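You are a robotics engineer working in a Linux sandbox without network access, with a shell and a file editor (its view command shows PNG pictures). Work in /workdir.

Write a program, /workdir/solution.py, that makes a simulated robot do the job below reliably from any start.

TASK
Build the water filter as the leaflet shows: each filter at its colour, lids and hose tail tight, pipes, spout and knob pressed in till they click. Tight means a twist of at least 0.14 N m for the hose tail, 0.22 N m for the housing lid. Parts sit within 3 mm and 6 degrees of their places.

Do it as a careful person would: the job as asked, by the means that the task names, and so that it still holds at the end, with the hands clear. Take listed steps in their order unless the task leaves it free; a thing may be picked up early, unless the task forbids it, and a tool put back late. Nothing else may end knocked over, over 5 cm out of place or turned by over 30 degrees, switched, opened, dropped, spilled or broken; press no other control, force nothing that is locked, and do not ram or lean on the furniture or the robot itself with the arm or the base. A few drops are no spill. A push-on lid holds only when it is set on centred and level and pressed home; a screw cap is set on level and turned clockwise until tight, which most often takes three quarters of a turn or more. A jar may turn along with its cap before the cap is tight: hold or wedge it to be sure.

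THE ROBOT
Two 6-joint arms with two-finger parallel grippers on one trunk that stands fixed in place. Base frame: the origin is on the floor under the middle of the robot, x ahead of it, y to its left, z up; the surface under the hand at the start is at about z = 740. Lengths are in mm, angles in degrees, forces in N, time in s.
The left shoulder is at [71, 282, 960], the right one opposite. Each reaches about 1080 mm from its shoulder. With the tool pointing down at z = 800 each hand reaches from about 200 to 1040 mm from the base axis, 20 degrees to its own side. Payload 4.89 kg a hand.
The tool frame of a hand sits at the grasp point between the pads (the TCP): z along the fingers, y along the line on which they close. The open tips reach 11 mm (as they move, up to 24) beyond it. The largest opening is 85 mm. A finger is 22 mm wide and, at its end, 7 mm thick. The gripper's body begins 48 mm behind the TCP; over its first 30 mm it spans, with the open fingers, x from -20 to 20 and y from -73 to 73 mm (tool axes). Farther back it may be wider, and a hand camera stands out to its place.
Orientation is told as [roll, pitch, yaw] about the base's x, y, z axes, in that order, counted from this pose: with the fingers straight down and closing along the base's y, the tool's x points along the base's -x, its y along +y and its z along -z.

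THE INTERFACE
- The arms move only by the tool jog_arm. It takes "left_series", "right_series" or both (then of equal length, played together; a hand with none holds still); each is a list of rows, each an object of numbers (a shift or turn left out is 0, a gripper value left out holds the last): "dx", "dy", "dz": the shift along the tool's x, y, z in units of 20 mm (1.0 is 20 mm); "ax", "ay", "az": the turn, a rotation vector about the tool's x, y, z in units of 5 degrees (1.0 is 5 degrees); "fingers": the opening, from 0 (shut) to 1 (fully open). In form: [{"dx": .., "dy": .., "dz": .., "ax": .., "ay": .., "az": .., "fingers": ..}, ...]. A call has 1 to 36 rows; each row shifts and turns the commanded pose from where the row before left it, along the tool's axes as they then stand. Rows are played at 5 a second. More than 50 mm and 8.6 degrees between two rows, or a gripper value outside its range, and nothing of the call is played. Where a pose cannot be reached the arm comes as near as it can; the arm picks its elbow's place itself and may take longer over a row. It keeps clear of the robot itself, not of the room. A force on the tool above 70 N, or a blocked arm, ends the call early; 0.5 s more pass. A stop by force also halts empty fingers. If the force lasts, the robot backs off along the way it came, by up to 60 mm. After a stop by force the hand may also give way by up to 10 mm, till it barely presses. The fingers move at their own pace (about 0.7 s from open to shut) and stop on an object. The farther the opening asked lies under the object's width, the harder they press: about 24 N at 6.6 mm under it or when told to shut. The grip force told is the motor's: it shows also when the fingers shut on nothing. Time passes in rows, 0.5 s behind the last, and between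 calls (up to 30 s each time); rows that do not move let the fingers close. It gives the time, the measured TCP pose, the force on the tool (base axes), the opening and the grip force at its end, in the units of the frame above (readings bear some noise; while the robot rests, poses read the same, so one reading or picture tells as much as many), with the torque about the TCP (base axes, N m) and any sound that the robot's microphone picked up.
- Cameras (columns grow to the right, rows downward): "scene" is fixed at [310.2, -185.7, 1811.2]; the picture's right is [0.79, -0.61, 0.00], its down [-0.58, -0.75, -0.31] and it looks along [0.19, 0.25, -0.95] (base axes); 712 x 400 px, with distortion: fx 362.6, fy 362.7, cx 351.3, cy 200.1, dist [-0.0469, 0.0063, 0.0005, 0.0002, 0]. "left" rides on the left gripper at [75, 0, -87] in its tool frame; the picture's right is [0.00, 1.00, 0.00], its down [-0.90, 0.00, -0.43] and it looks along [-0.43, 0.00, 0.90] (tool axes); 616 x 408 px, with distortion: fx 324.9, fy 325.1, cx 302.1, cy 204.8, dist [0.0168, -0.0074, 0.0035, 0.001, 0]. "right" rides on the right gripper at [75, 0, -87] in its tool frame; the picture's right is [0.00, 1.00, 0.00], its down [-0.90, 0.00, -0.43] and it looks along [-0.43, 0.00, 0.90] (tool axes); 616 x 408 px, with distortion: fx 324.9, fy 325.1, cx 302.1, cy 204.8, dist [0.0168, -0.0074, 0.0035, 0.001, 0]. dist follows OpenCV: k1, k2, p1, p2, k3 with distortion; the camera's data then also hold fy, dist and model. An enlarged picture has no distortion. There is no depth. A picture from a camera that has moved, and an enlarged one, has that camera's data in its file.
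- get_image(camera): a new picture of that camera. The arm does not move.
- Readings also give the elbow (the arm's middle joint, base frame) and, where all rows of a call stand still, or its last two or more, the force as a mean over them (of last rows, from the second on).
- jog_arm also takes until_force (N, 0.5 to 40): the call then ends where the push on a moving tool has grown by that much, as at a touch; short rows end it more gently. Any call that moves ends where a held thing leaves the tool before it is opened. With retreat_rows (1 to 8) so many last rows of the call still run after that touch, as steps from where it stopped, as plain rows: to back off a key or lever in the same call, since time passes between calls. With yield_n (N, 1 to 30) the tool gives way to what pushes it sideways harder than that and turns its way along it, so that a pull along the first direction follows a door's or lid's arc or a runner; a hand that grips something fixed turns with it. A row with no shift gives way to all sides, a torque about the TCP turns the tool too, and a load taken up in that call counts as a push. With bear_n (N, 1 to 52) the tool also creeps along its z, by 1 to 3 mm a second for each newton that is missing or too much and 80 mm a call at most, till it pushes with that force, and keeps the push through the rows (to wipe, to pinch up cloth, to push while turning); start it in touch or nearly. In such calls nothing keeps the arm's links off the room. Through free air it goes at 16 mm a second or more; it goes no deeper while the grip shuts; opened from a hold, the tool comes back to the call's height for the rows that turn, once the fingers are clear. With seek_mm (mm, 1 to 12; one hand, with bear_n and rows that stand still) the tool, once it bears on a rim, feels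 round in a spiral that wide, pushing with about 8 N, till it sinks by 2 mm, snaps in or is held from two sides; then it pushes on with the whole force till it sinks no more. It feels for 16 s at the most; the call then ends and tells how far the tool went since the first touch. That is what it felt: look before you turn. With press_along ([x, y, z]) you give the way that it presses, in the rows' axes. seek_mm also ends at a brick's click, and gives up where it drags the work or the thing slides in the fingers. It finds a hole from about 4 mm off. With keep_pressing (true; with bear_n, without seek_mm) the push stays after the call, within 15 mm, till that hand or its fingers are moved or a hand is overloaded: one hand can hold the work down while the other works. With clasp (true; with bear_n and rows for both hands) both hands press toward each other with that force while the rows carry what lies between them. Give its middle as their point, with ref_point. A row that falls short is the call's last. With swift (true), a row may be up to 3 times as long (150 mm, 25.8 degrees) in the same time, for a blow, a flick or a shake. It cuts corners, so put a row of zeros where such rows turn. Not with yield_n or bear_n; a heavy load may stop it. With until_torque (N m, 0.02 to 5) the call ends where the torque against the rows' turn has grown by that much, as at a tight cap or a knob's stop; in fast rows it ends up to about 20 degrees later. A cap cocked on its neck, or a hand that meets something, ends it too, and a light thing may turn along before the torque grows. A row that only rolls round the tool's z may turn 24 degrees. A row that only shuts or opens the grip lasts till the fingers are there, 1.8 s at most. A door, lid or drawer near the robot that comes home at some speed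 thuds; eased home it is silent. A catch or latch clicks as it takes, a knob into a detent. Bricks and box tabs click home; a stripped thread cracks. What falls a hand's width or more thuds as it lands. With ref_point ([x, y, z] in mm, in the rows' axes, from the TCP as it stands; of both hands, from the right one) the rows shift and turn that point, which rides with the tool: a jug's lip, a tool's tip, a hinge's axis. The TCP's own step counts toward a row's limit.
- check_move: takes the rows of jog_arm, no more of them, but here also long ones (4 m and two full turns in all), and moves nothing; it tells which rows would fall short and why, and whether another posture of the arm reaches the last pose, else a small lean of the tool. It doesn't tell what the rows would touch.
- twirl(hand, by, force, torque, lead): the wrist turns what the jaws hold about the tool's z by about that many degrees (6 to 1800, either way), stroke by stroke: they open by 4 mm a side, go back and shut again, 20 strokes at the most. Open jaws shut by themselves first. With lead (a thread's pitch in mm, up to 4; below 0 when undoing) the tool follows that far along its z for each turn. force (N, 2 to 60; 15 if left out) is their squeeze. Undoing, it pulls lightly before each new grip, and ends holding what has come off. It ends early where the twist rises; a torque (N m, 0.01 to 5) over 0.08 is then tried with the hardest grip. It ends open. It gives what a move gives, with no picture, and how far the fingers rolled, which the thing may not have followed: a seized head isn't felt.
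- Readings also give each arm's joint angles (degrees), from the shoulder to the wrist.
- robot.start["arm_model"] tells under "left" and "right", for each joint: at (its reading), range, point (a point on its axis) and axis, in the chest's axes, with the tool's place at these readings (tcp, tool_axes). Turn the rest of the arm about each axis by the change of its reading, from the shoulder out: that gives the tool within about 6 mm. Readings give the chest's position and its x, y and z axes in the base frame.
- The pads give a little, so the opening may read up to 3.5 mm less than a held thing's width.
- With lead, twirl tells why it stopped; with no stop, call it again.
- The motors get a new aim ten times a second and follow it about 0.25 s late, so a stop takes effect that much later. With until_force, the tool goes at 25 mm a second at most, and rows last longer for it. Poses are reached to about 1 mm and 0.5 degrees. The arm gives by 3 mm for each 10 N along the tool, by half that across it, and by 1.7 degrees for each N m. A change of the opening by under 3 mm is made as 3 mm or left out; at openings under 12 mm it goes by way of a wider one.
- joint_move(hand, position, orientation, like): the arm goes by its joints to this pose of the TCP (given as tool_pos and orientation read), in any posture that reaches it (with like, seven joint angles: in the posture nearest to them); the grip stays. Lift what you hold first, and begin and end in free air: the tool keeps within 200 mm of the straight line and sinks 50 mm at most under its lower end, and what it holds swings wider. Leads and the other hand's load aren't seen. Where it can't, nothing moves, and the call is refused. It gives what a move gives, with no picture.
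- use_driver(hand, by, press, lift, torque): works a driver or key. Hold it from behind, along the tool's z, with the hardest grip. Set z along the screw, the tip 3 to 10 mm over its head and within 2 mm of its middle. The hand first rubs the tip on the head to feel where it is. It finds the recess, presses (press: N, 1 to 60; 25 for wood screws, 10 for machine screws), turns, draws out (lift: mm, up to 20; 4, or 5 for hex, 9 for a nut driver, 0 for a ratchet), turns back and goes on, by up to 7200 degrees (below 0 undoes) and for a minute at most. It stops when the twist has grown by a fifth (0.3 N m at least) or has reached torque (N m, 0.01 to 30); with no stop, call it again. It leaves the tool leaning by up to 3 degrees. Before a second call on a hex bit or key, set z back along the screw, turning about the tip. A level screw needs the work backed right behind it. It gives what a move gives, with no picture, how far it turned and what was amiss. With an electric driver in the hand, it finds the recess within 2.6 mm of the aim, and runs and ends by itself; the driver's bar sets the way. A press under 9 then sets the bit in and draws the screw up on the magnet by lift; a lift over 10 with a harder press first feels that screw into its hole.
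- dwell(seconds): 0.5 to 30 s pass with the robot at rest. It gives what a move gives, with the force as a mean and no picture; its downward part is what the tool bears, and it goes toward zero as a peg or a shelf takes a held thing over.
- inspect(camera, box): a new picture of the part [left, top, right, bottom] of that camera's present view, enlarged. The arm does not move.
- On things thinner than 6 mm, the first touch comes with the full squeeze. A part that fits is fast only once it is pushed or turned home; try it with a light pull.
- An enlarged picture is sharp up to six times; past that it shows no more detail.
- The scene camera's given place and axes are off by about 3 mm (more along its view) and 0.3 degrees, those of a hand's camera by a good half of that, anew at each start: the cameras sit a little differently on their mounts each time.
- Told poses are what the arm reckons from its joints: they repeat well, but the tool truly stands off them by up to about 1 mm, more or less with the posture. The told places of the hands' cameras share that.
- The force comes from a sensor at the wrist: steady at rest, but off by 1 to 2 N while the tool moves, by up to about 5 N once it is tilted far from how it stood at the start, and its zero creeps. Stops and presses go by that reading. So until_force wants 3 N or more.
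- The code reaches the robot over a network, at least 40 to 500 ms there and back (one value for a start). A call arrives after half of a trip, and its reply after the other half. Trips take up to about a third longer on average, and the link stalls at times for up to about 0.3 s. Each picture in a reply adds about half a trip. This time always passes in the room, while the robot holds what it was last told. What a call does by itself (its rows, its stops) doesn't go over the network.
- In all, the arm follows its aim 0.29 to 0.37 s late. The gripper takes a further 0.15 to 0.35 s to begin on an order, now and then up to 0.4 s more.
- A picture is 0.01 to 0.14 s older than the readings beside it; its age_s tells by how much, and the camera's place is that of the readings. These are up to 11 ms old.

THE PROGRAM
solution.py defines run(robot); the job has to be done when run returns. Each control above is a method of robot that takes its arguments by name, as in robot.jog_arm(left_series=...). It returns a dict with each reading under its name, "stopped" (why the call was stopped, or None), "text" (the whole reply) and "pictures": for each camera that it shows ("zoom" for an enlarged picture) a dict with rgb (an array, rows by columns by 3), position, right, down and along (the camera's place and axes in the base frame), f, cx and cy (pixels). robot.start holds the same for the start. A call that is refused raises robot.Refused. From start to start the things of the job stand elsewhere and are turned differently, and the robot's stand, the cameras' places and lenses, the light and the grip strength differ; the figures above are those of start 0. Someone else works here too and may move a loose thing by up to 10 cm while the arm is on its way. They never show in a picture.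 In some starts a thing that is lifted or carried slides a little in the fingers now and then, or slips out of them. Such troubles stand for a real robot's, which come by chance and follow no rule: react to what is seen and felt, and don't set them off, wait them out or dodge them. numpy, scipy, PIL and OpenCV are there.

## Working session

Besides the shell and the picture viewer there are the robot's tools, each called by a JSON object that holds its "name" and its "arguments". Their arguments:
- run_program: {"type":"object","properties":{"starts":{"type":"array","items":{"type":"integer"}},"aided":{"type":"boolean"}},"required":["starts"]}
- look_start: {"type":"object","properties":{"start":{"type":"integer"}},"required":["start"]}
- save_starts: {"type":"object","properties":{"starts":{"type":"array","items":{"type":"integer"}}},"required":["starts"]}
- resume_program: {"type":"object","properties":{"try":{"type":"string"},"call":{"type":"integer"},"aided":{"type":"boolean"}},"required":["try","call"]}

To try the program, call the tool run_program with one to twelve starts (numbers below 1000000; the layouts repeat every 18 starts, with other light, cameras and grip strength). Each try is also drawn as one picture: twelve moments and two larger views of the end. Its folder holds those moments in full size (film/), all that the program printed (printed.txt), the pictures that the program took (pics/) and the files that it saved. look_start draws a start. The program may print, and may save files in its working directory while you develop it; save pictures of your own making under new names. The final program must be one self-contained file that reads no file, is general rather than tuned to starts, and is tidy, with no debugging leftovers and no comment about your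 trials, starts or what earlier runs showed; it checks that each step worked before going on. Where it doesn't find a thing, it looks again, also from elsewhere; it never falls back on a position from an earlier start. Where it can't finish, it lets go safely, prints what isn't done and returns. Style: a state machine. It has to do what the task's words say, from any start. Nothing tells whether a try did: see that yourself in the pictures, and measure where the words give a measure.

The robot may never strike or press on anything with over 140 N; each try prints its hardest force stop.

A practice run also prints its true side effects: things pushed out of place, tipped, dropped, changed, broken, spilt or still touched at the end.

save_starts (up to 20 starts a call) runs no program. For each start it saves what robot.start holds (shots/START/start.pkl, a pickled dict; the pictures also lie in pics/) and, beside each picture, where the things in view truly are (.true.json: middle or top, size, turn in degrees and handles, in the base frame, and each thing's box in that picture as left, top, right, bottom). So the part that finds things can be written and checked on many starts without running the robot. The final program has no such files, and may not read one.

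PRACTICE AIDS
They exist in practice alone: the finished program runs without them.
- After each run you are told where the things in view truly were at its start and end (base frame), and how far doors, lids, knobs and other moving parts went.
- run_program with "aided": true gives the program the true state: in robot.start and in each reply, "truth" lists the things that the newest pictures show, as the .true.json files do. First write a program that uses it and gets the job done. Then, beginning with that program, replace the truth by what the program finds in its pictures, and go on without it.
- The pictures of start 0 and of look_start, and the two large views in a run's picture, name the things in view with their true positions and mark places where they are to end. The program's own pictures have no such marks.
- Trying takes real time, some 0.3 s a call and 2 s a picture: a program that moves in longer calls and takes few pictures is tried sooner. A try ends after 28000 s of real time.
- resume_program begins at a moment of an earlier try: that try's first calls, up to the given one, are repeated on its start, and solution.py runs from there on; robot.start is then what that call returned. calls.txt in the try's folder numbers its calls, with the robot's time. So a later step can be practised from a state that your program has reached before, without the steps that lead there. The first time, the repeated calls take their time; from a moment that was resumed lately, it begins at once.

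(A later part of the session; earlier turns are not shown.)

```bash
cd /workdir && cat src/k_job.py
```

```text
# ---------------------------------------------------------------- the job

SEARCH_POSES = [(0, (505, 0, 1143)), (0, (600, 200, 1143)), (1, (505, -200, 1143)), (1, (400, 0, 1143))]
LOOKOUTS = [(0, 0, 60), (0, -165, 150), (0, 20, 400), (0, -165, 430), (1, -165, -130), (1, -40, -300), (1, -165, -370)]
CLOSER_LOOKS = [(-90, -130), (-90, 130), (50, 0), (-170, 0)]       # round the place of a mishap
LOOKOUT_HEIGHT = 316
PATIENCE = 24           # moves and troubles that one step may take


def distance(a, b):
    return np.linalg.norm(a.p - b.p)


def angle_between(a, b):
    return np.linalg.norm(swing(a.z, b.z))


class Job:
    """The state machine. Each state is a method that returns the next state."""

    def __init__(self, robot):
        self.robot = robot
        self.hands = [Hand(robot, 'left'), Hand(robot, 'right')]
        self.bench = Bench(self.hands)
        self.hand, self.move = self.hands[0], None
        self.surveys, self.attempts, self.tries = 0, 0, 0
        self.doubted, self.found, self.finished = None, None, False
        self.mishap, self.examined = None, []       # where a part went astray, and such places looked at closely

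    def run(self):
        state = self.find_base
        while state:
            state = self.advance(state)

    def advance(self, state):
        try:
            following = state()
        except (Trouble, self.robot.Refused) as trouble:
            print(f'Trouble: {trouble}.')
            self.attempts += 1
            following = self.recover
        if self.finished:
            return None
        return self.finish if self.attempts > PATIENCE else following

    @property
    def step(self):
        return next((step for step in self.bench.steps if not step.done), None)

    def use(self, hand):
        """Sends the other hand home."""
        self.park(self.bench.partner(hand))
        self.hand = hand
        return hand

    def travel(self, hand, goal):
        hand.travel(self.bench.room(hand, beside=self.bench.partner(hand).pose), goal)

    def park(self, hand):
        if distance(hand.pose, hand.home) > 10:
            self.travel(hand, hand.home)

    # ---- looking

    def find_base(self):
        for hand in self.hands:
            hand.open(85)
            hand.move(hand.pose.at_height(max(hand.pose.p[2], 1080)), 46)
        for index, point in SEARCH_POSES:
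            hand, other = self.hands[index], self.hands[1 - index]
            other.move(other.home, 46)
            hand.move(tool_pose(point), 46)
            picture = hand.picture()
            hand.mount = find_mount([picture, self.robot.start['pictures'][hand.side]])[0]
            view = hand.view(picture)
            base, share = spot_base(view, 774)
            if share > 0.7:
                self.bench.base, hand.white = base, base_white(view, base)
                self.bench.steps = leaflet_steps(read_labels(hand.view(picture), base))
                return self.survey
        print('Not done: the whole job, as the base of the filter was not found.')
        return None

    def lookouts(self):
        """The hands and their poses from which to look over the bench, a little elsewhere each time."""
        shift = 35 * bearing(140 * self.surveys) * (self.surveys > 0) + EZ * LOOKOUT_HEIGHT
        spots = list(LOOKOUTS)
        if self.mishap:
            x, y, _ = self.bench.base.inv()(self.mishap.middle)
            spots += [(int(y + dy < 0), x + dx, np.clip(y + dy, -490, 540)) for dx, dy in CLOSER_LOOKS]
        spots.sort(key=lambda spot: (self.hands[spot[0]] is not self.hand, abs(spot[2])))
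        return [(self.hands[index], tool_pose(self.bench.base(vec(x, y, 0) + shift))) for index, x, y in spots]

    def survey(self):
        bench, shots = self.bench, []
        if self.mishap:
            self.examined.append(self.mishap)
        for hand, goal in self.lookouts():
            if hand.route(bench.room(hand), hand.home, goal, 85):
                self.use(hand).open(85)
                self.travel(hand, goal)
                shots.append((hand, hand.picture(), hand.pose))
        if not self.surveys:
            for hand in self.hands:
                own = [shot[1:] for shot in shots if shot[0] is hand]
                hand.mount = find_mount([picture for picture, _ in own])[0]
            hand.white = base_white(hand.view(*own[0]), bench.base)
        self.surveys += 1
        views = [hand.view(picture, tool) for hand, picture, tool in shots]
        built = [body for part in bench.parts(bench.loose) for body in part.bodies]
        base, share = fit([view.without(built) for view in views], BASE_OUTLINE, bench.base,
                          (5, 5, 3, 0, 0, 2), (5, 3, 2, 1.5))
        if share > 0.5:
            bench.base = base
        bench.loose, suspects = find_parts(views, bench.base, bench.steps, self.mishap and self.mishap.kind)
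        for part in suspects:
            if all(np.linalg.norm(part.middle - other.middle) > 100 for other in self.examined):
                self.mishap = part
                return self.survey
        return self.plan

    def gauge(self, view, *others):
        """Measures how the held part sits in the fingers."""
        hand = self.hand
        kind, held = hand.load.kind, hand.held
        pads = hand.pose((0, 0, tip_reach(hand.width) - 6))
        if self.move.site or others:
            pose, share = fit([view, *others], kind.outline, held.pose, (2, 0.3, 2, 4, 4, 2),
                              (9, 6, 4, 2.5, 1.5, 1), Pose(pads, hand.pose.R))
        elif kind in TUBES:
            pose, share = fit([view], kind.in_hand, held.pose, (0.5, 0.3, 2.5, 0.4, 2, 0), (9, 6, 4, 2.5, 1.5, 1),
                              Pose(pads, held.pose.R), masked=False, swell=0)
        else:
            sigma = (2, 2, 2, 5, 5, 0) if kind is SEAL else (0.5, 0.2, 3, 0.3, 0.02 * kind.size, 0.3)
            pose, share = fit([view], kind.in_hand, held.pose, sigma, (6, 4, 2.5, 1.5, 1), Pose(pads, hand.pose.R))
        if share > 0.4:
            hand.load = Part(kind, hand.pose.inv() * pose)
        return share

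    def find_seat(self, view):
        """Measures the base afresh, with the camera that also sees the held part."""
        bench, goal = self.bench, self.move.goal
        view = view.without([body for part in bench.parts() + [self.hand.held] for body in part.bodies])
        frame = Pose((*goal.p[:2], bench.base.p[2]))
        base, share = fit([view], BASE_OUTLINE, bench.base, (2, 2, 0.3, 0, 0, 0.5), (4, 2.5, 1.5, 1), frame)
        if share > 0.4:
            self.move.goal, bench.base = base * bench.base.inv() * goal, base
        return share

    # ---- taking a part

    def plan(self):
        if not self.step:
            return self.finish
        self.attempts += 1
        kind, self.tries = self.step.kind, 0
        for part in self.bench.loose:
            if part.kind is kind and (kind.torque or not kind.clicks and part.pose is not self.found):
                self.move = self.bench.landing(part)
                if self.move:
                    return self.approach if kind.torque else self.inspect
        self.move = self.bench.next_move(self.step)
        return self.approach if self.move else self.dislodge

    def inspect(self):
        """Goes to look at a part that fell into its seat."""
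        move = self.move
        self.use(move.hand).open(move.opening)
        self.travel(move.hand, (move.goal.raised(move.drop) * move.grasp).backed(STANDOFF))
        self.bench.loose.remove(move.part)
        return self.check

    def dislodge(self):
        """Drags a part that the fingers can't get round into the open."""
        kind = self.step.kind
        parts = sorted((part for part in self.bench.loose if part.kind is kind), key=self.bench.in_the_way)
        way = parts and self.bench.drag(parts[-1])
        if not way:
            raise Trouble(f'no {kind.name} is in sight and in reach')
        hand, tool, shift = way
        self.mishap = parts[-1]
        self.use(hand).shut()
        self.travel(hand, tool.raised(30))
        if hand.feel(tool.raised(-10), 3):
            hand.follow(hand.between(hand.pose, hand.pose.moved(shift), 3), bear_n=3)
        hand.move(tool.moved(shift).raised(STANDOFF))
        return self.survey

    def approach(self):
        move, bench = self.move, self.bench
        hand, part = self.use(move.hand), move.part
        bench.failed.append((hand, part.pose * move.grasp))
        hand.open(move.opening)
        self.travel(hand, (part.pose * move.grasp).backed(STANDOFF))
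        if part.kind in TUBES:
            return self.grasp
        pose, score = sight(hand.view(), bench.base, part)
        if score < 0.7:
            if self.doubted and np.linalg.norm(self.doubted.middle - part.middle) < 6:
                return self.grasp
            self.doubted = part
            raise Trouble(f'the {part.kind.name} is not where it was')
        shift, part.pose = distance(pose, part.pose), pose
        return self.plan if shift > 6 else self.grasp

    def take(self, hand, move, tool):
        """Goes in from the standoff and shuts the fingers on a part."""
        kind = move.part.kind
        hand.move(tool.backed(STANDOFF - 15))
        if hand.feel(tool.backed(5 * move.gropes), 6, 5):
            raise Trouble(f'the fingers met something on their way to the {kind.name}')
        if move.gropes:
            hand.feel(tool.raised(-3), 4, 1.5)
        hand.shut()
        if not max(move.width - 5, move.width / 2) < hand.opening < move.width + 5.5:
            raise Trouble(f'the {kind.name} was missed')
        error = hand.pose.inv() * tool
        along_pads = Pose(error.p * (1, 0, 1), rot(rotvec(error.R) * EY))
        hand.load, hand.width = Part(kind, along_pads * move.grasp.inv()), hand.opening

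    def grasp(self):
        hand, move = self.hand, self.move
        kind = move.part.kind
        self.take(hand, move, move.part.pose * move.grasp)
        self.bench.failed.pop()
        self.bench.loose.remove(move.part)
        if move.landed:
            return self.lower
        hand.move(hand.pose.raised(kind.lift), 10)
        if kind not in TUBES or move.site:
            self.gauge(hand.view())
        return self.carry

    def hand_over(self):
        """The other hand takes the offered tube by its bend."""
        giver, move = self.hand, self.move
        taker = move.onward.hand
        taker.open(move.onward.opening)
        self.travel(taker, (giver.held.pose * move.onward.grasp).backed(STANDOFF))
        self.gauge(giver.view(), taker.view())
        self.take(taker, move.onward, giver.held.pose * move.onward.grasp)
        giver.open(move.opening)
        self.hand, self.move = taker, move.onward
        giver.move(giver.pose.backed(STANDOFF), 15)
        self.gauge(taker.view(), giver.view())
        self.park(giver)
        return self.carry

    # ---- putting it in place

    def bring(self, pose):
        """The tool's pose that brings the held part to a pose."""
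        return pose * self.hand.load.pose.inv()

    def gap(self):
        return self.hand.held.pose.p[2] - self.move.goal.p[2]

    def carry(self):
        self.travel(self.hand, self.bring(self.move.lookout))
        return self.hand_over if self.move.onward else self.aim

    def aim(self):
        hand, move = self.hand, self.move
        for _ in range(0 if move.undoing and move.part.kind in TUBES else 3):
            view = hand.view()
            self.gauge(view)
            if move.step:
                self.find_seat(view)
            if distance(hand.held.pose, move.lookout) < 3:
                break
            hand.move(self.bring(move.lookout), 5)
        if self.tries > 2:
            raise Trouble(f'the {move.part.kind.name} does not go in')
        if move.lookout.p[2] > move.hover.p[2]:
            hand.move(self.bring(move.hover.at_height(move.lookout.p[2])), 15)
        hand.move(self.bring(move.hover), 12)
        return self.lower

    def lower(self):
        hand, move = self.hand, self.move
        kind = move.part.kind
        hand.heard = ''
        hand.feel(self.bring(move.goal.raised(move.drop or -4)), 5)
        allowed = move.drop + (kind.proud if move.step else 4)
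        if self.gap() > allowed and move.step:
            hand.jog(STILL, bear_n=8, seek_mm=4, press_along=(hand.pose.R.T @ -EZ).tolist())
            if self.gap() > allowed:
                return self.retry
        if move.step and kind.clicks:
            return self.press
        if move.step and kind.torque:
            return self.screw
        return self.release

    def retry(self):
        """Lifts a part that did not go in, to aim it again."""
        hand, move = self.hand, self.move
        hand.move(hand.pose.raised(max(move.lookout.p[2] - hand.held.pose.p[2], 5)), 10)
        hand.move(self.bring(move.lookout), 15)
        self.tries += 1
        return self.aim

    def press(self):
        hand = self.hand
        for force in (20, 28, 36):
            if 'snap' in hand.heard or 'click' in hand.heard:
                return self.release
            hand.feel(hand.pose.raised(-3 - 0.65 * force), force, 1.5)
        return self.release if 'snap' in hand.heard or 'click' in hand.heard else self.retry

    def screw(self):
        hand, move = self.hand, self.move
        kind, gap = move.part.kind, self.gap()
        square = Pose(move.goal.p + EZ * gap) * kind.grasp(lean_and_yaw(hand.pose.R)[1], 0)[0]
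        if angle_between(hand.pose, square) > 2 or distance(hand.pose, square) > 3:
            hand.open(move.opening)
            hand.move(square, 5)
            hand.shut()
        hand.load = None
        hand.jog(STILL, bear_n=8)
        hand.jog([{'az': 2.0}] * 12, bear_n=8, until_torque=kind.torque)
        for _ in range(4):
            hand.read(self.robot.twirl(hand=hand.side, by=480, force=25, torque=kind.torque, lead=kind.lead))
            if 'torque asked' in hand.stopped:
                hand.tare = hand.force
                return self.release
        raise Trouble(f'the {kind.name} does not get tight')

    def release(self):
        hand, move = self.hand, self.move
        hand.relax()
        hand.open(move.opening)
        hand.move(hand.pose.backed(STANDOFF), 15)
        if move.step:
            return self.check
        self.bench.loose.append(Part(move.part.kind, move.goal))
        if move.undoing or move.site:
            self.mishap = self.bench.loose[-1]
            return self.survey
        return self.plan

    def check(self):
        """Looks whether the part sits in its place."""
        move = self.move
        kind = move.part.kind
        if kind not in TUBES:
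            self.found, share = seated(self.hand.view(), kind, move.goal)
            if share < kind.contrast:
                raise Trouble(f'the {kind.name} is not seen in its place')
            high = self.found.p[2] - move.goal.p[2] > kind.slack
            if high and kind is SEAL and self.tries < 5:
                return self.tamp
            if high and kind is not SEAL:
                print(f'The {kind.name} stands too high; setting it in again.')
                self.bench.loose.append(Part(kind, self.found))
                return self.plan
        move.step.done, self.attempts, self.mishap, self.examined = True, 0, None, []
        return self.plan

    def tamp(self):
        """Wipes the high side of a seal off the housing's rim with one finger, and pushes it down the neck."""
        hand, move = self.hand, self.move
        self.tries += 1
        out = -unit(self.found.z * (1, 1, 0))
        point = move.goal.p + EZ * (tip_reach(54) + 24) - 5 * out
        tools = [tool_pose(point, heading(out) + turn) for turn in (90, -90)]
        above = min(filter(hand.arm.solve, tools), key=lambda tool: abs(hand.arm.solve(tool)[0]))
        hand.open(54)
        hand.move(above.raised(12))
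        hand.feel(above.raised(-22), 4, 2)
        hand.follow(hand.between(hand.pose, hand.pose.moved(3.5 * out), 0.5), bear_n=5)
        hand.feel(hand.pose.at_height(above.p[2] - 22), 8)
        hand.open(60)
        hand.move(above.raised(STANDOFF - 22), 15)
        return self.check

    # ---- when something goes wrong, and at the end

    def recover(self):
        """Puts a held part back where it came from, or lets go and draws back; then looks again."""
        hand, move = self.hand, self.move
        if move:
            self.examined, self.mishap = [], Part(move.part.kind, hand.pose * move.grasp.inv())
        other = self.bench.partner(hand)
        if move and move.onward and distance(other.pose, other.home) > 10:
            other.open(move.onward.opening)
            other.move(other.pose.backed(STANDOFF), 15)
            self.park(other)
        if hand.load and not move.undoing:
            self.move, self.tries = move.undone(), 0
            return self.carry
        self.let_go()
        return self.survey

    def let_go(self):
        hand = self.hand
        if hand.load:
            lowest = hand.held.spheres[:, 2].min()
            hand.feel(hand.pose.raised(self.bench.base.p[2] + TABLE - lowest), 5, 5)
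        hand.open(min(hand.opening + 14, 85))
        if self.bench.base and hand.pose.p[2] < self.bench.base.p[2] + 200:
            hand.move(hand.pose.backed(STANDOFF), 15)

    def finish(self):
        self.finished = True
        if self.step:
            self.let_go()
        for hand in self.hands if self.bench.base else ():
            self.park(hand)
        return None


def run(robot):
    job = Job(robot)
    job.run()
    for step in job.bench.steps:
        if not step.done:
            print(f'Not done: {step.kind.name}.')
```

```bash
cd /workdir && cat src/j_plan.py src/h_room.py
```

```text
# ---------------------------------------------------------------- planning

STANDOFF = 70           # how far behind a hold the hand stops to look
HOVER = 9               # how far above its first touch a part is held to aim it
MEETINGS = box_points((-130,), (-80, 40, 160), (150, 220))      # where one hand may offer a tube to the other


class Step:
    """A place in the filter that wants a part."""

    def __init__(self, kind, x, y, z):
        self.kind, self.seat = kind, Pose((x, y, z))
        self.done = False


def leaflet_steps(filters):
    steps = [Step(CUP, *CUP_WELL, POCKET), Step(KNOB, *SHAFT, 1), Step(TAIL, *STUD, 0)]
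    for kinds, x, z in (([HOUSING] * 3, 0, POCKET), (filters, 0, 4), ([SEAL] * 3, 0, 76), ([LID] * 3, 0, 79.3),
                        ([PIPE] * 3, PIPE_HOLE, POCKET)):
        steps += [Step(kind, x, y, z) for kind, y in zip(kinds, STATIONS)]
    return steps + [Step(SPOUT, *SPOUT_HOLE, POCKET)]


class Move:
    """One way to take a part and to bring it to its seat, aside, or to the other hand."""

    def __init__(self, hand, part, spin, lean, *site):
        self.hand, self.part, self.spin, self.lean, self.site = hand, part, spin, lean, site
        self.grasp, self.width = part.kind.grasp(spin, lean, *site)
        self.cost, self.opening = 0.0, self.width + 14
        self.gropes = bool(site) or part.kind is SEAL       # the finger tips feel for what the part lies on
        self.goal, self.drop, self.step, self.onward = None, 0.0, None, None
        self.undoing, self.landed = False, False

    def to(self, goal, cost, drop, step=None):
        move = copy.copy(self)
        move.goal, move.cost, move.drop, move.step = goal, self.cost + cost, drop, step
        return move

    def undone(self):
        """The move that puts the part back where it came from."""
        move = self.to(self.part.pose, 0, 0)
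        move.onward, move.undoing = None, True
        return move

    @property
    def hover(self):
        """Where the part is held just before it is lowered."""
        kind = self.part.kind
        return self.goal.raised(max(kind.entry, self.drop) + HOVER if self.step else 0 if self.onward else kind.lift)

    @property
    def lookout(self):
        """Where the part is held to aim it."""
        vantage = self.part.kind.vantage
        return self.goal.moved(self.goal.R @ vantage) if self.step and vantage is not None else self.hover


class Bench:
    """What is known about the work, and the moves that can be made in it."""

    def __init__(self, hands):
        self.hands, self.base = hands, None
        self.loose, self.steps = [], []
        self.failed = []        # (hand, tool pose) of holds that did not work

    def seat(self, step):
        return self.base * step.seat

    def parts(self, without=()):
        seated = [Part(step.kind, self.seat(step)) for step in self.steps if step.done]
        return seated + [part for part in self.loose if part not in without]

    def partner(self, hand):
        return self.hands[hand is self.hands[0]]

    def room(self, hand, without=(), beside=None):
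        """What a hand has to keep clear of while the other one is at home, or at the pose `beside`."""
        other = self.partner(hand)
        rods = [rod for part in self.parts(without) for rod in part.rods]
        return Room(self.base, rods + other.rods(beside or other.home))

    def access(self, room, hand, tool, opening, high=None):
        """What it costs to work at a pose of the tool; None where that can't be done."""
        if tool.z[2] > -0.45 or abs(tool.R[2, 1]) > 0.4:
            return None
        spheres = []
        for pose in (tool.backed(STANDOFF), tool, tool.backed(20), tool.raised(high or 30)):
            spheres.append(hand.spheres(pose, opening))
            if spheres[-1] is None:
                return None
        anything, parts, leaflet = room.gaps(np.vstack(spheres))
        if anything < 0.4 or parts < 1:
            return None
        tilt, turn = 180 - tool.tilt, hand.arm.solve(tool)[0]
        return (tilt / 8 + (turn / 110) ** 2 + max(0, 16 - parts) ** 2 / 25 + max(0, -leaflet) / 5
                + (np.linalg.norm(hand.pose.p - hand.home.p) < 10))

    def picks(self, part, ways, without=()):
        """The ways in which a part can be taken, the best first."""
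        found, ways = [], list(ways)
        for hand in self.hands:
            room = self.room(hand, (part, *without))
            for way in ways:
                move = Move(hand, part, *way)
                tool = part.pose * move.grasp
                for play, extra in ((min(14, 1.7 * move.width), 0), (7, 4)):
                    cost = self.access(room, hand, tool.raised(1.5 * move.gropes), move.width + play)
                    if cost is not None:
                        tried = sum(who is hand and np.linalg.norm(tool.p - pose.p) < 30
                                    and np.linalg.norm(rotvec(tool.R.T @ pose.R)) < 20 for who, pose in self.failed)
                        move.cost = cost + extra + 5 * tried + 3 * (part.kind is SEAL and move.spin != 0)
                        move.opening = move.width + play
                        found.append(move)
                        break
        return sorted(found, key=lambda move: move.cost)

    def place(self, room, move, goal, least, seating=False):
        """The cost of putting a part down, and how far above its goal, by `least` or more, it has to be let go."""
        kind, hand = move.part.kind, move.hand
        for drop in np.arange(least, least + 3, 1.25):
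            tool = goal.raised(drop) * move.grasp
            cost = self.access(room, hand, tool, move.opening, seating and max(kind.entry - drop, 0) + HOVER)
            if cost is None:
                continue
            if seating and kind.torque:
                fingers = gripper_spheres(round(move.width + 9))
                sweep = [placed(tool.turned(yaw), fingers) for yaw in range(0, 360, 15)]
                if hand.arm.solve(tool)[0] < 125 - TURN_LIMIT or room.gaps(np.vstack(sweep))[0] < 0.4:
                    return None
            return cost + drop - least, drop
        return None

    def first_clear(self, moves, without=()):
        """The cheapest of the moves for which the ways to the part and from there to the goal are clear."""
        for move in sorted(moves, key=lambda move: move.cost)[:25]:
            hand, part = move.hand, move.part
            room, load = self.room(hand, (part, *without)), Part(part.kind, move.grasp.inv())
            start = part.pose.raised(part.kind.lift) * move.grasp
            if (hand.route(room, start, move.lookout * move.grasp, move.width, load)
                    and hand.route(room, hand.home, (part.pose * move.grasp).backed(STANDOFF), move.opening)
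                    and (not move.onward or self.can_meet(move))):
                return move
        return None

    def direct(self, part, step, without=()):
        """The best move that takes a part straight to its seat."""
        others = [rod for other in self.loose if other not in (part, *without) for rod in other.rods]
        if part.pose.tilt > 60 or Room(self.base, others).gaps(Part(part.kind, self.seat(step)).spheres)[1] < -6:
            return None
        rooms = {hand: self.room(hand, (part, *without)) for hand in self.hands}
        places, moves = {}, []
        for pick in self.picks(part, part.kind.seating, without):
            for turn in range(0, 360, part.kind.symmetry):
                goal = self.seat(step) * upright((0, 0, 0), turn)
                key = pick.hand, pick.lean, pick.opening, (pick.spin + turn) % 360
                if key not in places:
                    places[key] = self.place(rooms[pick.hand], pick, goal, part.kind.drop, True)
                if places[key]:
                    moves.append(pick.to(goal, *places[key], step))
        return self.first_clear(moves, without)

    def landing(self, part):
        """For a part that has come to rest in an open seat of its kind, the move that would have put it there."""
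        kind, moves = part.kind, []
        for step in self.steps:
            seat = self.seat(step)
            x, y, z = part.pose.p - seat.p
            if step.kind is kind and not step.done and part.pose.tilt < 25 and math.hypot(x, y) < 6 and z < 16:
                part.pose = seat.raised(z)
                for hand, spin in itertools.product(self.hands, kind.spins):
                    move = Move(hand, part, spin, 0)
                    move.landed, place = True, self.place(self.room(hand, (part,)), move, seat, kind.drop, True)
                    if place:
                        moves.append(move.to(seat, *place, step))
        return min(moves, key=lambda move: move.cost, default=None)

    def free_spots(self, part, avoid=()):
        """Places on the board with room for a part, the roomiest first and no two close together."""
        room, rated = self.room(self.hands[0], (part,)), []
        (x0, x1), (y0, y1) = BOARD_AREA
        for x, y in itertools.product(np.arange(x0 + 40, x1 - 40, 15), np.arange(y0 + 50, y1 - 40, 15)):
            point = self.base(vec(x, y, BOARD))
            anything, parts, _ = room.gaps(np.array([(*point + EZ * z, 0) for z in (4, 40, 80)]))
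            edge = min(np.linalg.norm(beyond(vec(x, y, 0), extent(body)[:2])) for body in (BASE_BODY, RACK_BODY))
            gap = min(parts, 2 * edge - 20, *(np.hypot(x - a, y - b) - 25 for a, b in RAIL_SITES)) - part.kind.radius
            if anything > 0 and gap > 12 and all(np.linalg.norm((point - other)[:2]) > 140 for other in avoid):
                rated.append((min(gap, 60) - np.hypot(x + 140, y) / 15, point))
        spots = []
        for _, point in sorted(rated, key=lambda entry: -entry[0]):
            if all(np.linalg.norm(point - other) > 50 for other in spots):
                spots.append(point)
        return spots[:6]

    def aside(self, part, picks, tilt, useful=lambda part: True, avoid=()):
        """The best move that puts a part on a free spot, standing (tilt 0) or lying, so that it is of use there."""
        kind = part.kind
        rest = next((rest for rest in kind.rests() if abs(rest.tilt - tilt) < 10), None)
        rooms = {hand: self.room(hand, (part,)) for hand in self.hands}
        for point in self.free_spots(part, avoid) if rest else ():
            moves = []
            for pick, yaw in itertools.product(picks, range(0, 360, 30)):
                for roll in np.array((0, 180) if tilt else (0,)) - (90 if kind in TUBES else pick.spin):
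                    goal = Pose(point, self.base.R).turned(yaw) * rest * upright((0, 0, 0), roll)
                    place = self.place(rooms[pick.hand], pick, goal, 0)
                    if place:
                        moves.append(pick.to(goal, *place))
            for _ in range(4 if tilt else 1):
                move = self.first_clear(moves)
                if not move:
                    break
                index = self.loose.index(part)
                self.loose[index] = Part(kind, move.goal)
                good = useful(self.loose[index])
                self.loose[index] = part
                if good:
                    return move
                moves = [other for other in moves if other.goal.z @ move.goal.z < 0.7]
        return None

    def relay(self, part, tilt, useful=lambda part: True, avoid=()):
        picks = [pick for pick in self.picks(part, part.kind.handling()) if abs(abs(pick.lean) - tilt) < 60]
        picks.sort(key=lambda pick: pick.cost + abs(abs(pick.lean) - tilt) / 8)
        return self.aside(part, picks[:10], tilt, useful, avoid)

    def free_hole(self, kind):
        """The pose of a tube in the hole of the rack that has the most room."""
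        poses = [self.base * Pose(hole) for hole in (RACK_HOLES[3:] if kind is SPOUT else RACK_HOLES[:3])]
        return max(poses, key=lambda pose: self.room(self.hands[0]).gaps(Part(kind, pose).spheres)[1])

    def hand_over(self, part, step):
        """The best move that takes a fallen tube by its long leg and offers its bend to the other hand."""
        kind, moves = part.kind, []
        picks = self.picks(part, [way for way in kind.handling() if way[2] in kind.sites[1:4]])
        for giver, taker in (self.hands, self.hands[::-1]):
            onward = Move(taker, Part(kind, self.free_hole(kind)), *kind.seating[0])
            place = self.place(self.room(taker, (part,)), onward, self.seat(step), 0, True)
            own, room = [pick for pick in picks if pick.hand is giver and place][:4], self.room(giver, (part,))
            for pick, point, yaw, pitch in itertools.product(own, self.base(MEETINGS), range(0, 360, 30), (-45, 45)):
                offer = tool_pose(point, yaw, pitch)
                goal = offer * pick.grasp.inv()
                tool = goal * onward.grasp
                giving = giver.spheres(offer, pick.opening, Part(kind, pick.grasp.inv()))
                taking = taker.spheres(tool, onward.opening)
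                if goal.tilt > 65 or giving is None or taking is None or room.gaps(giving)[0] < 15:
                    continue
                gap = self.room(taker, (part,), offer).gaps(taking)[0]
                if gap > 10:
                    turns = giver.arm.solve(offer)[0], taker.arm.solve(tool)[0]
                    cost = place[0] + np.square(turns).sum() / 110 ** 2 + max(0, 40 - gap) / 8 + point[2] / 100
                    moves.append(pick.to(goal, cost, 0))
                    moves[-1].onward = onward.to(self.seat(step), *place, step)
        return self.first_clear(moves)

    def can_meet(self, move):
        """Whether the ways to and from a hand-over are clear."""
        giver, onward, gone = move.hand, move.onward, (move.part,)
        taker, offer, tool = onward.hand, move.goal * move.grasp, move.goal * onward.grasp
        load = Part(move.part.kind, onward.grasp.inv())
        return (taker.route(self.room(taker, gone, offer), taker.home, tool.backed(STANDOFF), onward.opening)
                and giver.route(self.room(giver, gone, tool), offer.backed(STANDOFF), giver.home, move.opening)
                and taker.route(self.room(taker, gone), tool, onward.lookout * onward.grasp, onward.width, load))

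    def detour(self, part, step):
        """A move that puts a part where it can be taken to its seat, or at least where it can be stood up."""
        if part.kind in TUBES:
            return self.hand_over(part, step) or self.relay(part, 90, lambda moved: self.hand_over(moved, step))
        seat = self.seat(step).p
        crowd = [other for other in self.loose if other is not part and np.linalg.norm(other.middle - seat) < 130]
        return (self.relay(part, 0, lambda moved: self.direct(moved, step, crowd))
                or self.relay(part, 90, lambda moved: self.relay(moved, 0)))

    def make_room(self, part, step, works):
        """A move that takes away the neighbour but for which the part could be moved."""
        sites = part.middle, self.seat(step).p
        others = [other for other in self.loose if other is not part and other.kind not in TUBES]
        others.sort(key=lambda other: min(np.linalg.norm(other.middle - site) for site in sites))
        for count, other in itertools.product((0, 4), others[:4]):
            rest = copy.copy(self)
            rest.loose = [kept for kept in self.loose if kept is not other and kept not in others[:count]]
            if works(rest):
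                move = self.relay(other, 0, avoid=sites) or self.relay(other, 90, avoid=sites)
                if move:
                    return move
        return None

    def in_the_way(self, part):
        """Whether a loose part has come to lie on the filter, or is a tube that has fallen."""
        if part.kind in TUBES and part.pose.tilt > 10:
            return True
        return within(self.base.inv()(part.middle), ((-65, 65), (-187, 167)))

    def next_move(self, step):
        """The next move towards filling a step: straight there, by a detour, or making room."""
        parts = sorted((part for part in self.loose if part.kind is step.kind), key=lambda part: part.pose.tilt)
        for group in ([part for part in parts if self.in_the_way(part)], parts):
            moves = list(filter(None, (self.direct(part, step) for part in group)))
            if moves:
                return min(moves, key=lambda move: move.cost)
            for part in group:
                move = (self.make_room(part, step, lambda bench: bench.direct(part, step))
                        or self.detour(part, step)
                        or self.make_room(part, step, lambda bench: bench.detour(part, step)))
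                if move:
                    return move
        return None

    def drag(self, part):
        """The hand, its pose and the shift with which a finger tip on a wedged part best draws it into the open."""
        skin, best = part.pose(part.kind.skin), None
        high = skin[skin[:, 2] > skin[:, 2].max() - 4 - part.kind.size / 10]
        for hand in self.hands:
            room = self.room(hand, (part,))
            shifts = [45 * bearing(angle) for angle in range(0, 360, 30)]
            gains = [sum(min(room.gaps(part.spheres + (*shift * t + 9 * EZ, 0))[0], 20) for t in (0.3, 0.6, 1))
                     + min(room.gaps(part.spheres + (*shift, 0))[1], 40)
                     - (self.base.inv()(part.middle + shift)[0] + 120) ** 2 / 1500 for shift in shifts]
            for point, yaw, k in itertools.product(high, range(-90, 90, 30), np.argsort(gains)[-3:]):
                tool = tool_pose(point + EZ * tip_reach(0), yaw)
                costs = [self.access(room, hand, pose, 0) for pose in (tool, tool.moved(shifts[k]))]
                if None not in costs:
                    cost = sum(costs) + np.linalg.norm((point - part.middle)[:2]) / 10 - gains[k]
                    if not best or cost < best[0]:
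                        best = cost, hand, tool, shifts[k]
        return best and best[1:]


# ---------------------------------------------------------------- keeping clear

FAR = 3000
FURNITURE = np.array([((-255, FAR), (-FAR, FAR), (-FAR, TABLE)), (*BOARD_AREA, (TABLE, BOARD)),
                      ((-FAR, FAR), (-FAR, -611), (-FAR, FAR)), ((-FAR, FAR), (640, FAR), (TABLE, 90)),
                      extent(BASE_BODY), extent(RACK_BODY)], float)
LEAFLET = np.array([((138, FAR), (-400, y), (TABLE, 316)) for y in (200, 340)], float)    # surely, and perhaps
FITTINGS = [(vec(*site, BOARD), vec(*site, RAIL_TOP - 1), 38) for site in RAIL_SITES]
FITTINGS += [(vec(*site, 0), vec(*site, 12), 6) for site in (STUD, SHAFT)]


def beads(a, b, radius, count):
    return np.c_[np.linspace(a, b, count), np.full(count, float(radius))]


def placed(pose, spheres):
    return np.c_[pose(spheres[:, :3]), spheres[:, 3]]


@functools.lru_cache(None)
def gripper_spheres(opening):
    """Spheres (x, y, z, radius) in the tool's frame that bound the gripper and its camera."""
    half, tip = opening / 2, tip_reach(opening)
    finger = np.vstack([*(beads((x, half + 4, tip - 4), (x, half + 4, tip - 39), 4, 6) for x in (-7, 0, 7)),
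                        *(beads((-11, y, tip), (11, y, tip), 0, 5) for y in (half, half + 7)),
                        [(0, half + 7, tip - 16, 6), (0, half + 10, tip - 27, 9), (0, half + 15, tip - 38, 11)],
                        *(beads((x, half + 22.5, tip - 51), (x, 58, -80), 9, 4) for x in (-6, 6)),
                        *(beads((x, half + 8, tip - 46), (x, 13, -77), 8, 4) for x in (-12, 12))])
    return np.vstack([finger, finger * (1, -1, 1, 1), beads((0, -18, -68), (0, 18, -68), 20, 3),
                      beads((-38, 0, -92), (52, 0, -95), 20, 5), beads((0, 0, -108), (0, 0, -215), 46, 5),
                      *(beads((x, -12, -99), (x, 12, -99), 19, 2) for x in (72, 86))])


def arm_spheres(joints, tool):
    shoulder, upper, elbow, fore, knee, wrist = joints
    return np.vstack([beads(shoulder, upper, 68, 7), beads(elbow, fore, 54, 9),
                      beads(fore + 22 * unit(fore - knee), knee, 54, 5),
                      beads(knee + 22 * unit(knee - wrist), wrist, 54, 4), [(*(wrist - 22 * tool.z), 54)]])


def box_distance(points, boxes):
    over = np.abs(points[:, None] - np.mean(boxes, 2)) - np.diff(boxes)[..., 0] / 2
    return np.linalg.norm(np.maximum(over, 0), axis=2) + np.minimum(over.max(2), 0)


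class Part:
    """A part and where it is."""

    def __init__(self, kind, pose):
        self.kind, self.pose = kind, pose

    @property
    def middle(self):
        return self.pose(self.kind.middle)

    @property
    def bodies(self):
        return [self.pose(body) for body in self.kind.bodies]

    @property
    def spheres(self):
        return np.c_[self.pose(self.kind.skin), np.full(len(self.kind.skin), 5.0)]

    @property
    def rods(self):
        return [(self.pose(a), self.pose(b), radius) for a, b, radius in self.kind.rods]


class Room:
    """Everything that a hand has to keep clear of."""

    def __init__(self, base, rods):
        self.base, self.to_base = base, base.inv()
        rods = FITTINGS + [(self.to_base(a), self.to_base(b), radius) for a, b, radius in rods]
        a, b, self.radius = (np.array(column) for column in zip(*rods))
        self.centre, self.half = (a + b) / 2, np.linalg.norm(b - a, axis=1) / 2
        self.axis = (b - a) / self.half[:, None] / 2

    def gaps(self, spheres):
        """The least distance of the spheres from anything, from the parts, and from where the leaflet may stand."""
        points, size = self.to_base(spheres[:, :3]), spheres[:, 3:]
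        along = points @ self.axis.T - (self.centre * self.axis).sum(1)
        square = (points ** 2).sum(1)[:, None] - 2 * points @ self.centre.T + (self.centre ** 2).sum(1)
        out, past = np.sqrt(np.maximum(square - along ** 2, 0)) - self.radius, np.abs(along) - self.half
        rods = np.hypot(np.maximum(out, 0), np.maximum(past, 0)) + np.minimum(np.maximum(out, past), 0) - size
        surely, perhaps = (box_distance(points - np.outer(points[:, 2], EX) / 4, LEAFLET) - size).min(0)
        return (min(rods.min(), surely, (box_distance(points, FURNITURE) - size).min()),
                rods[:, len(FITTINGS):].min(initial=FAR), perhaps)
```

```bash
cd /workdir && cat src/f_kinds.py src/e_base.py; cat dev/w7.py; cat dev/mk.sh dev/mki.sh; cat dev/dv.py
```

```text
# ---------------------------------------------------------------- the parts
# A part's frame lies at the bottom of its axis as it is to stand in the filter, with z up.
# A way to hold a part is a spin of the tool about that axis and a lean of the tool away from it.

LEANS = (0, *(sign * lean for lean in (10, 20, 30, 45, 55, 70, 90, 110, 135, 160) for sign in (1, -1)))


class Kind:
    """What is known beforehand about a sort of part."""

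    symmetry = 15                               # it looks the same after a turn by this angle
    entry = 14.0                                # how far above its seat it first meets the rest
    proud = 3.5                                 # how far above its seat it may stop before it is made fast
    slack = 3.0                                 # how far above its seat it may seem to be in the end
    drop = 0.0                                  # how far above its seat it is let go
    lift = 30.0                                 # how far it is lifted before it is carried off
    spins = range(0, 360, 15)                   # spins of the tool with which it can be held
    leans = (0, 10, -10, 20, -20, 30, -30)      # leans of the tool with which it can be seated
    lying = None                                # height and tilt of its frame when it lies on its side
    waist = None                                # least lean, height and width of a better hold from the side
    flips = False                               # it can rest upside down
    holes = 0                                   # the one end that has holes: 1 the top, -1 the bottom
    torque, lead = None, None                   # twist with which it is screwed on, and its thread's pitch
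    clicks = False                              # it is pressed in
    vantage = None                              # where, from its seat, the lower end of a tube shows against the board
    contrast = 0.45                             # the least share of its outline that shows where it is seated

    def __init__(self, name, colour, outline, rods, hold, width, bite, **traits):
        """rods: the cylinders (end, end, radius) that bound it. The jaws take it at the point `hold`,
        where it is `width` wide, and their tips reach `bite` beyond."""
        self.name, self.colour, self.outline, self.silhouette = name, colour, outline, outline[0]
        self.rods, self.hold, self.width, self.bite = rods, vec(*hold), width, bite
        self.in_hand = outline
        self.__dict__.update(traits)
        self.seating = list(itertools.product(self.spins, self.leans))
        self.bodies = [body for feature in outline for body in feature.bodies]
        self.skin = np.vstack([Pose(point, rot(swing(EZ, unit(b - a))))(circle(radius, 0, 8 if radius > 6 else 3))
                               for a, b, radius in rods
                               for point in np.linspace(a, b, int(np.linalg.norm(b - a) / 20) + 2)])
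        corners = np.vstack(self.bodies)
        self.middle = (corners.min(0) + corners.max(0)) / 2
        self.height, self.radius = corners[:, 2].max(), np.ptp(corners[:, 0]) / 2
        self.size = math.hypot(self.height, 2 * self.radius)

    def handling(self):
        """All the ways to hold it."""
        return itertools.product(self.spins, LEANS)

    def grasp(self, spin, lean):
        """The tool's pose in the part's frame, and the part's width between the jaws."""
        hold, width, bite = self.hold, self.width, self.bite
        if self.waist and abs(lean) >= self.waist[0]:
            hold, width, bite = EZ * self.waist[1], self.waist[2], min(9, self.waist[2] / 2)
        elif abs(lean) > 40:
            bite = min(bite, hold[2] / 3.5, 12)
        return Pose(R=rot(EZ, spin)) * tool_pose(hold, 0, lean).backed(tip_reach(width) - bite), width

    def rests(self):
        """The ways in which it can lie on a level face, with its middle over the origin."""
        poses = [upright((0, 0, 0), yaw) for yaw in range(0, 90 if self.symmetry == 90 else 1, 15)]
        if self.lying:
            poses += [upright(EZ * self.lying[0], yaw) * Pose(R=rot(EY, self.lying[1])) for yaw in range(0, 360, 15)]
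        if self.flips:
            poses.append(Pose(EZ * self.height, rot(EY, 180)))
        return [pose.moved(pose(self.middle) * (-1, -1, 0)) for pose in poses]


class BentTube(Kind):
    """A tube bent into a J, with its hook towards -x. It is seated by its bend; a fallen one is taken at any site."""

    spins, symmetry, clicks, proud, lift = (0,), 360, True, 6.0, 52.0

    def __init__(self, name, span, top, drop, bends, radius, lean, vantage):
        a, (first, second) = np.linspace(0, np.pi / 2, 7), bends
        line = np.vstack([[(0, 0, 0)], np.c_[first * (np.cos(a) - 1), 0 * a, top + first * (np.sin(a) - 1)],
                          np.c_[second * (1 - np.sin(a)) - span, 0 * a, top + second * (np.cos(a) - 1)],
                          [(-span, 0, top - drop)]])
        knots, bend = line[[0, 1, 4, 7, 8, 11, 14, 15]], np.mean(bends)
        ends = [End('white', circle(radius - 1.2), step=0.3), Crest('dark', line[1:8], radius)]
        super().__init__(name, 'rod', [Tube(None, line, radius)], [(a, b, radius) for a, b in zip(knots, knots[1:])],
                         (-0.5 * bend, 0, top - 0.4 * bend), 2 * radius, 9,
                         leans=(lean,), lying=(radius, 90), in_hand=ends, vantage=vec(*vantage))
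        self.hook = Tube(None, line[4:], radius)
        self.sites = [Pose(EZ * z) for z in range(20, top - first - 10, 25)]
        self.sites += [Pose(line[7:9].mean(0), rot(EY, 90)), Pose(line[-2:].mean(0))]

    def handling(self):
        itself, fingers = Room(Pose(), self.rods), gripper_spheres(round(self.width + 14))
        return [way for way in itertools.product(Kind.spins, (90, -90, 75, -75, 105, -105), self.sites)
                if itself.gaps(placed(self.grasp(*way)[0], fingers))[1] > 1]

    def grasp(self, spin, lean, site=None):
        if not site:
            return super().grasp(spin, lean)
        bite = self.width / 2 - 0.5 - 11 * abs(math.cos(math.radians(lean)))
        tool = tool_pose((0, 0, 0), spin, lean).backed(tip_reach(self.width) - bite)
        return site * tool, self.width


def stack(*cylinders):
    return [(EZ * bottom, EZ * top, radius) for radius, bottom, top in cylinders]


def cartridge(name, colour, cue):
    outline = [Solid(cue, drum((20, 0), (20, 82), (20.3, 82), (20.3, 94.5), (19, 96))), Mark('dark', circle(5, 96))]
    return Kind(name, colour, outline, stack((20.3, 0, 96)), (0, 0, 88), 40.5, 8,
                lying=(20.3, 90), waist=(55, 55, 40), holes=1, entry=86.0, drop=7.5)


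FOOT = slab((-19.7, 19.7), (-19.7, 19.7), (0, 14), 4)
HOUSING = Kind('housing', 'clear',
               [Solid('blue', FOOT, drum((24.2, 14), (24.2, 85.5)), drum((28, 85.5), (28, 89)),
                      drum((23.7, 89), (23.7, 104)), step=2.5), Solid('blue', FOOT, step=0.8)],
               stack((26.3, 0, 14), (24.2, 14, 104), (28, 85.5, 89)), (0, 0, 87), 55.6, 16,
               lying=(23.5, 87), waist=(55, 55, 48.2), symmetry=90, contrast=0.15, slack=8.0)
FILTERS = [cartridge('sediment filter', 'yellow', 'yellow'), cartridge('carbon filter', 'black', 'dark'),
           cartridge('mineral filter', 'green', 'green')]
LID = Kind('lid', 'blue',
           [Solid('blue', drum((28.8, 0), (28.8, 22), (26.3, 24.5)), drum((8.2, 24), (8.2, 35.5))),
            Mark(None, circle(8.2, 35.5), step=0.7), Mark('dark', circle(24.5), faces=-1)],
           stack((28.8, 0, 24.5), (8.2, 24, 36)), (0, 0, 14), 57.4, 7,
           lying=(28.8, 90), flips=True, leans=(0,), entry=21.0, proud=11.0, torque=0.3, lead=3)
KNOB = Kind('knob', 'red',
            [Solid('red', drum((14.9, 0), (14.9, 16.5), (11.8, 19.5)), step=0.8), Mark('dark', circle(4.5), faces=-1)],
            stack((14.9, 0, 19.5)), (0, 0, 10), 29.5, 6,
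            lying=(14.9, 90), flips=True, holes=-1, leans=(0, 10, -10), entry=12.0, proud=6.0, clicks=True)
TAIL = Kind('hose tail', 'yellow',
            [Solid('yellow', drum((12.8, 0), (12.8, 13.3)), drum((4.85, 13), (4.85, 30), (3.8, 35)), step=0.8)],
            stack((12.8, 0, 13.3), (4.85, 13, 35)), (0, 0, 9), 25.6, 6,
            lying=(12.8, 90), waist=(90, 26, 9.7), leans=(0,), entry=11.0, proud=7.0, torque=0.2, lead=2)
CUP = Kind('drip cup', 'grey', [Mark('blue', circle(26, 25.5)), Solid(None, drum((26, 0), (26, 25.5)), step=4)],
           stack((26, 0, 26)), (0, 0, 21), 51.7, 5, lying=(26, 90), holes=1, leans=(0, 10, -10), contrast=0.12)
SEAL = Kind('seal', 'orange', [Tube('red', circle(26.5, 1.75, 32), 1.75, True)], stack((28.3, 0, 3.5)),
            (0, -25.3, 1.75), 5.2, 1.75, leans=(0,), drop=25.5, contrast=0.35, slack=4.3)
PIPE = BentTube('link pipe', 47, 159, 37, (16, 16), 4, -20, (0, -42, 72))
SPOUT = BentTube('spout', 70, 185, 43.5, (31, 23), 5.3, -32, (0, 0, 66))
TUBES = PIPE, SPOUT


# ---------------------------------------------------------------- the base and its surroundings
# The base's frame lies on its top face, in the middle pocket, with x away from the labels.

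BOARD, TABLE, POCKET = -24.0, -34.0, -14.0
STATIONS = (85.0, 0.0, -85.0)
STUD, SHAFT, CUP_WELL, SPOUT_HOLE = (42.0, 142.0), (-32.0, 142.0), (-24.0, -150.0), (47.0, -150.0)
PIPE_HOLE = 47.0
RACK_HOLES = [(54.5, -241.0 - 46 * k, -21.0) for k in range(4)]
BOARD_AREA = (-222, 113), (-410, 388)


def rectangle(x, y, z=0.0):
    return box_points(x, y, (z,))[[0, 1, 3, 2]]


def label(y, inset=0.0):
    return rectangle((-46 + inset, -33 - inset), (y - 26 + inset, y + 26 - inset))


BASE_OUTLINE = [Solid('white', np.vstack([slab((-64.8 + k, 64.8 - k), (-187.5 + k, 167.5 - k), z, 10 - k) for k, z in
                                          ((2.3, (0, BOARD)), (0.7, (-0.7,)), (0, (-2.3, BOARD + 2.3)))]), step=3),
                Mark('dark', circle(7.3, centre=SPOUT_HOLE))]
BASE_OUTLINE += [Mark('shade', label(y), step=1.5) for y in STATIONS]
BASE_OUTLINE += [Mark('dark', circle(5.85, centre=(PIPE_HOLE, y))) for y in STATIONS]


def spot_base(view, height):
    """Searches a view for the white slab with its three labels. Gives its pose and how well it fits."""
    pitch, half = 4.0, 52
    cells = np.mgrid[-half:half + 1, -half:half + 1].transpose(1, 2, 0) * pitch
    ground = np.dstack([*(np.mgrid[-100:180, -180:180] * pitch), np.zeros((280, 360))]) + (*view.camera.p[:2], height)
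    pixels = view.project(ground)
    seen, blue = view.shows(pixels), sample(view.log[..., 2], pixels)
    image = np.where(seen, blue, np.median(blue[seen])).astype(np.float32)
    guesses = []
    for yaw in range(-180, 180, 4):
        x, y = (cells @ rot(EZ, yaw)[:2, :2]).transpose(2, 0, 1)
        face = (abs(x) < 65) & (abs(y + 10) < 177)
        marks = (abs(x + 39.5) < 7) & (abs(wrap(y, 85)) < 26) & (abs(y) < 120)
        border = (abs(x) < 85) & (abs(y + 10) < 197) & ~face
        template = (face & ~marks) / (face & ~marks).sum() - 0.5 * marks / marks.sum() - 0.5 * border / border.sum()
        _, score, _, (column, row) = cv2.minMaxLoc(cv2.filter2D(image, -1, template.astype(np.float32)))
        guesses.append((score, yaw, ground[row, column]))
    guesses.sort(key=lambda guess: -guess[0])
    fits = [fit([view], BASE_OUTLINE, upright(p, yaw), (10, 10, 8, 0, 0, 4), (14, 8, 5, 3, 2, 1.5))
            for _, yaw, p in guesses[:3]]
    return max(fits, key=lambda found: found[1])


def base_white(view, base):
    """The colour that the camera gives to the base's white top."""
    spots = base([(x, y, 0) for x in (-25, 32, 57) for y in range(-115, 125, 8)])
    return np.log(np.median(sample(view.rgb, view.project(spots)), 0) + 8)

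import pickle,numpy as np,collections
res=pickle.load(open('/workdir/dev/curves.pkl','rb')); S=np.arange(-12,25,1.0)
g=collections.defaultdict(list)
for o,c in res: g[o['kind'],abs(o['lean'])>40,o['st']=='AIM'].append((o,c))
for k,r in sorted(g.items()):
    line=f'{k} {len(r)}'
    for j in range(3):
        best=np.array([S[c[:,j].argmax()] for o,c in r]); near=np.array([c[abs(S)<=2,j].max() for o,c in r]); far=np.array([c[abs(S)>3,j].max() for o,c in r])
        line+=f' | bad {np.sum(abs(best)>3)} peak {np.percentile(near,5):.2f}/{np.median(near):.2f} margin {np.min(near-far):.2f}/{np.percentile(near-far,5):.2f}/{np.median(near-far):.2f}'
    print(line)
#!/bin/bash
# usage: mk.sh [python snippet] [resume pkl]
cd /workdir; cat src/*.py dev/dbg.py > solution.py; echo "$1" >> solution.py
if [ -n "$2" ]; then echo "RESUME='$(base64 -w0 $2)'" >> solution.py; fi
python3 -c "import ast;ast.parse(open('solution.py').read())"
#!/bin/bash
# usage: mki.sh "SEED=..;DROPS={..};OTHER=.." [resume pkl]
cd /workdir; dev/mk.sh "$(cat dev/inject.py)
$1" $2
exec(open('/workdir/dev/lib.py').read())
import io,time
KINDS = {k.name: k for k in (*FILTERS, LID, KNOB, TAIL, SEAL, CUP, HOUSING, PIPE, SPOUT)}
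TN = {'housing': 'filter housing', 'lid': 'housing lid', 'knob': 'flow knob', 'seal': 'housing seal'}
def loads(b, robot=None):
    class Up(pickle.Unpickler):
        def persistent_load(s, k): return KINDS[k[1]] if k[0] == 'kind' else robot if k[0] == 'robot' else globals()[k[1]]
    return Up(io.BytesIO(b)).load()
def rundir(r): return glob.glob(f'/workdir/runs/{r}*')[0]
def getv(r,n):
    d=load(f'{rundir(r)}/v{n:03d}') if isinstance(n,int) else load(n)
    v=View(d['pic'],Pose(*d['tool']),Pose(*d['mount']),d['opening'],d['white']); v.job=loads(d['job']); v.truth=d['truth']; v.state=d['state']; return v
def allv(r): return [(int(f[-7:-4]),getv(r,f)) for f in sorted(glob.glob(f'{rundir(r)}/v*.pkl'))]
def crop(v,items,size=None,px=400,gain=1.25):
    """items: [(pose, features, colour)]"""
    pts=np.vstack([v.project(p(f.edges(p.inv()(v.camera.p))[0])) for p,fs,c in items[:1] for f in fs])
    c=(pts.min(0)+pts.max(0))/2; half=size/2 if size else np.ptp(pts,axis=0).max()*0.62+6; k=px/2/half
    M=np.array([[k,0,px/2-k*c[0]],[0,k,px/2-k*c[1]]]); im=cv2.warpAffine(v.rgb,M,(px,px),flags=cv2.INTER_CUBIC)*gain
    for p,fs,col in items:
        if col is None: continue
        for f in fs:
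            q=f.edges(p.inv()(v.camera.p))[0]
            if len(q):
                for u in v.project(p(q))@M[:,:2].T+M[:,2]:
                    x,y=int(round(u[0])),int(round(u[1]))
                    if 0<=x<px-1 and 0<=y<px-1: im[y:y+2,x:x+2]=col
    return np.ascontiguousarray(im[::-1,::-1])
def tag(im,t): cv2.putText(im,str(t),(4,16),0,.5,(255,255,0),1); return im
CY,MG=(0,255,255),(255,0,255)
```

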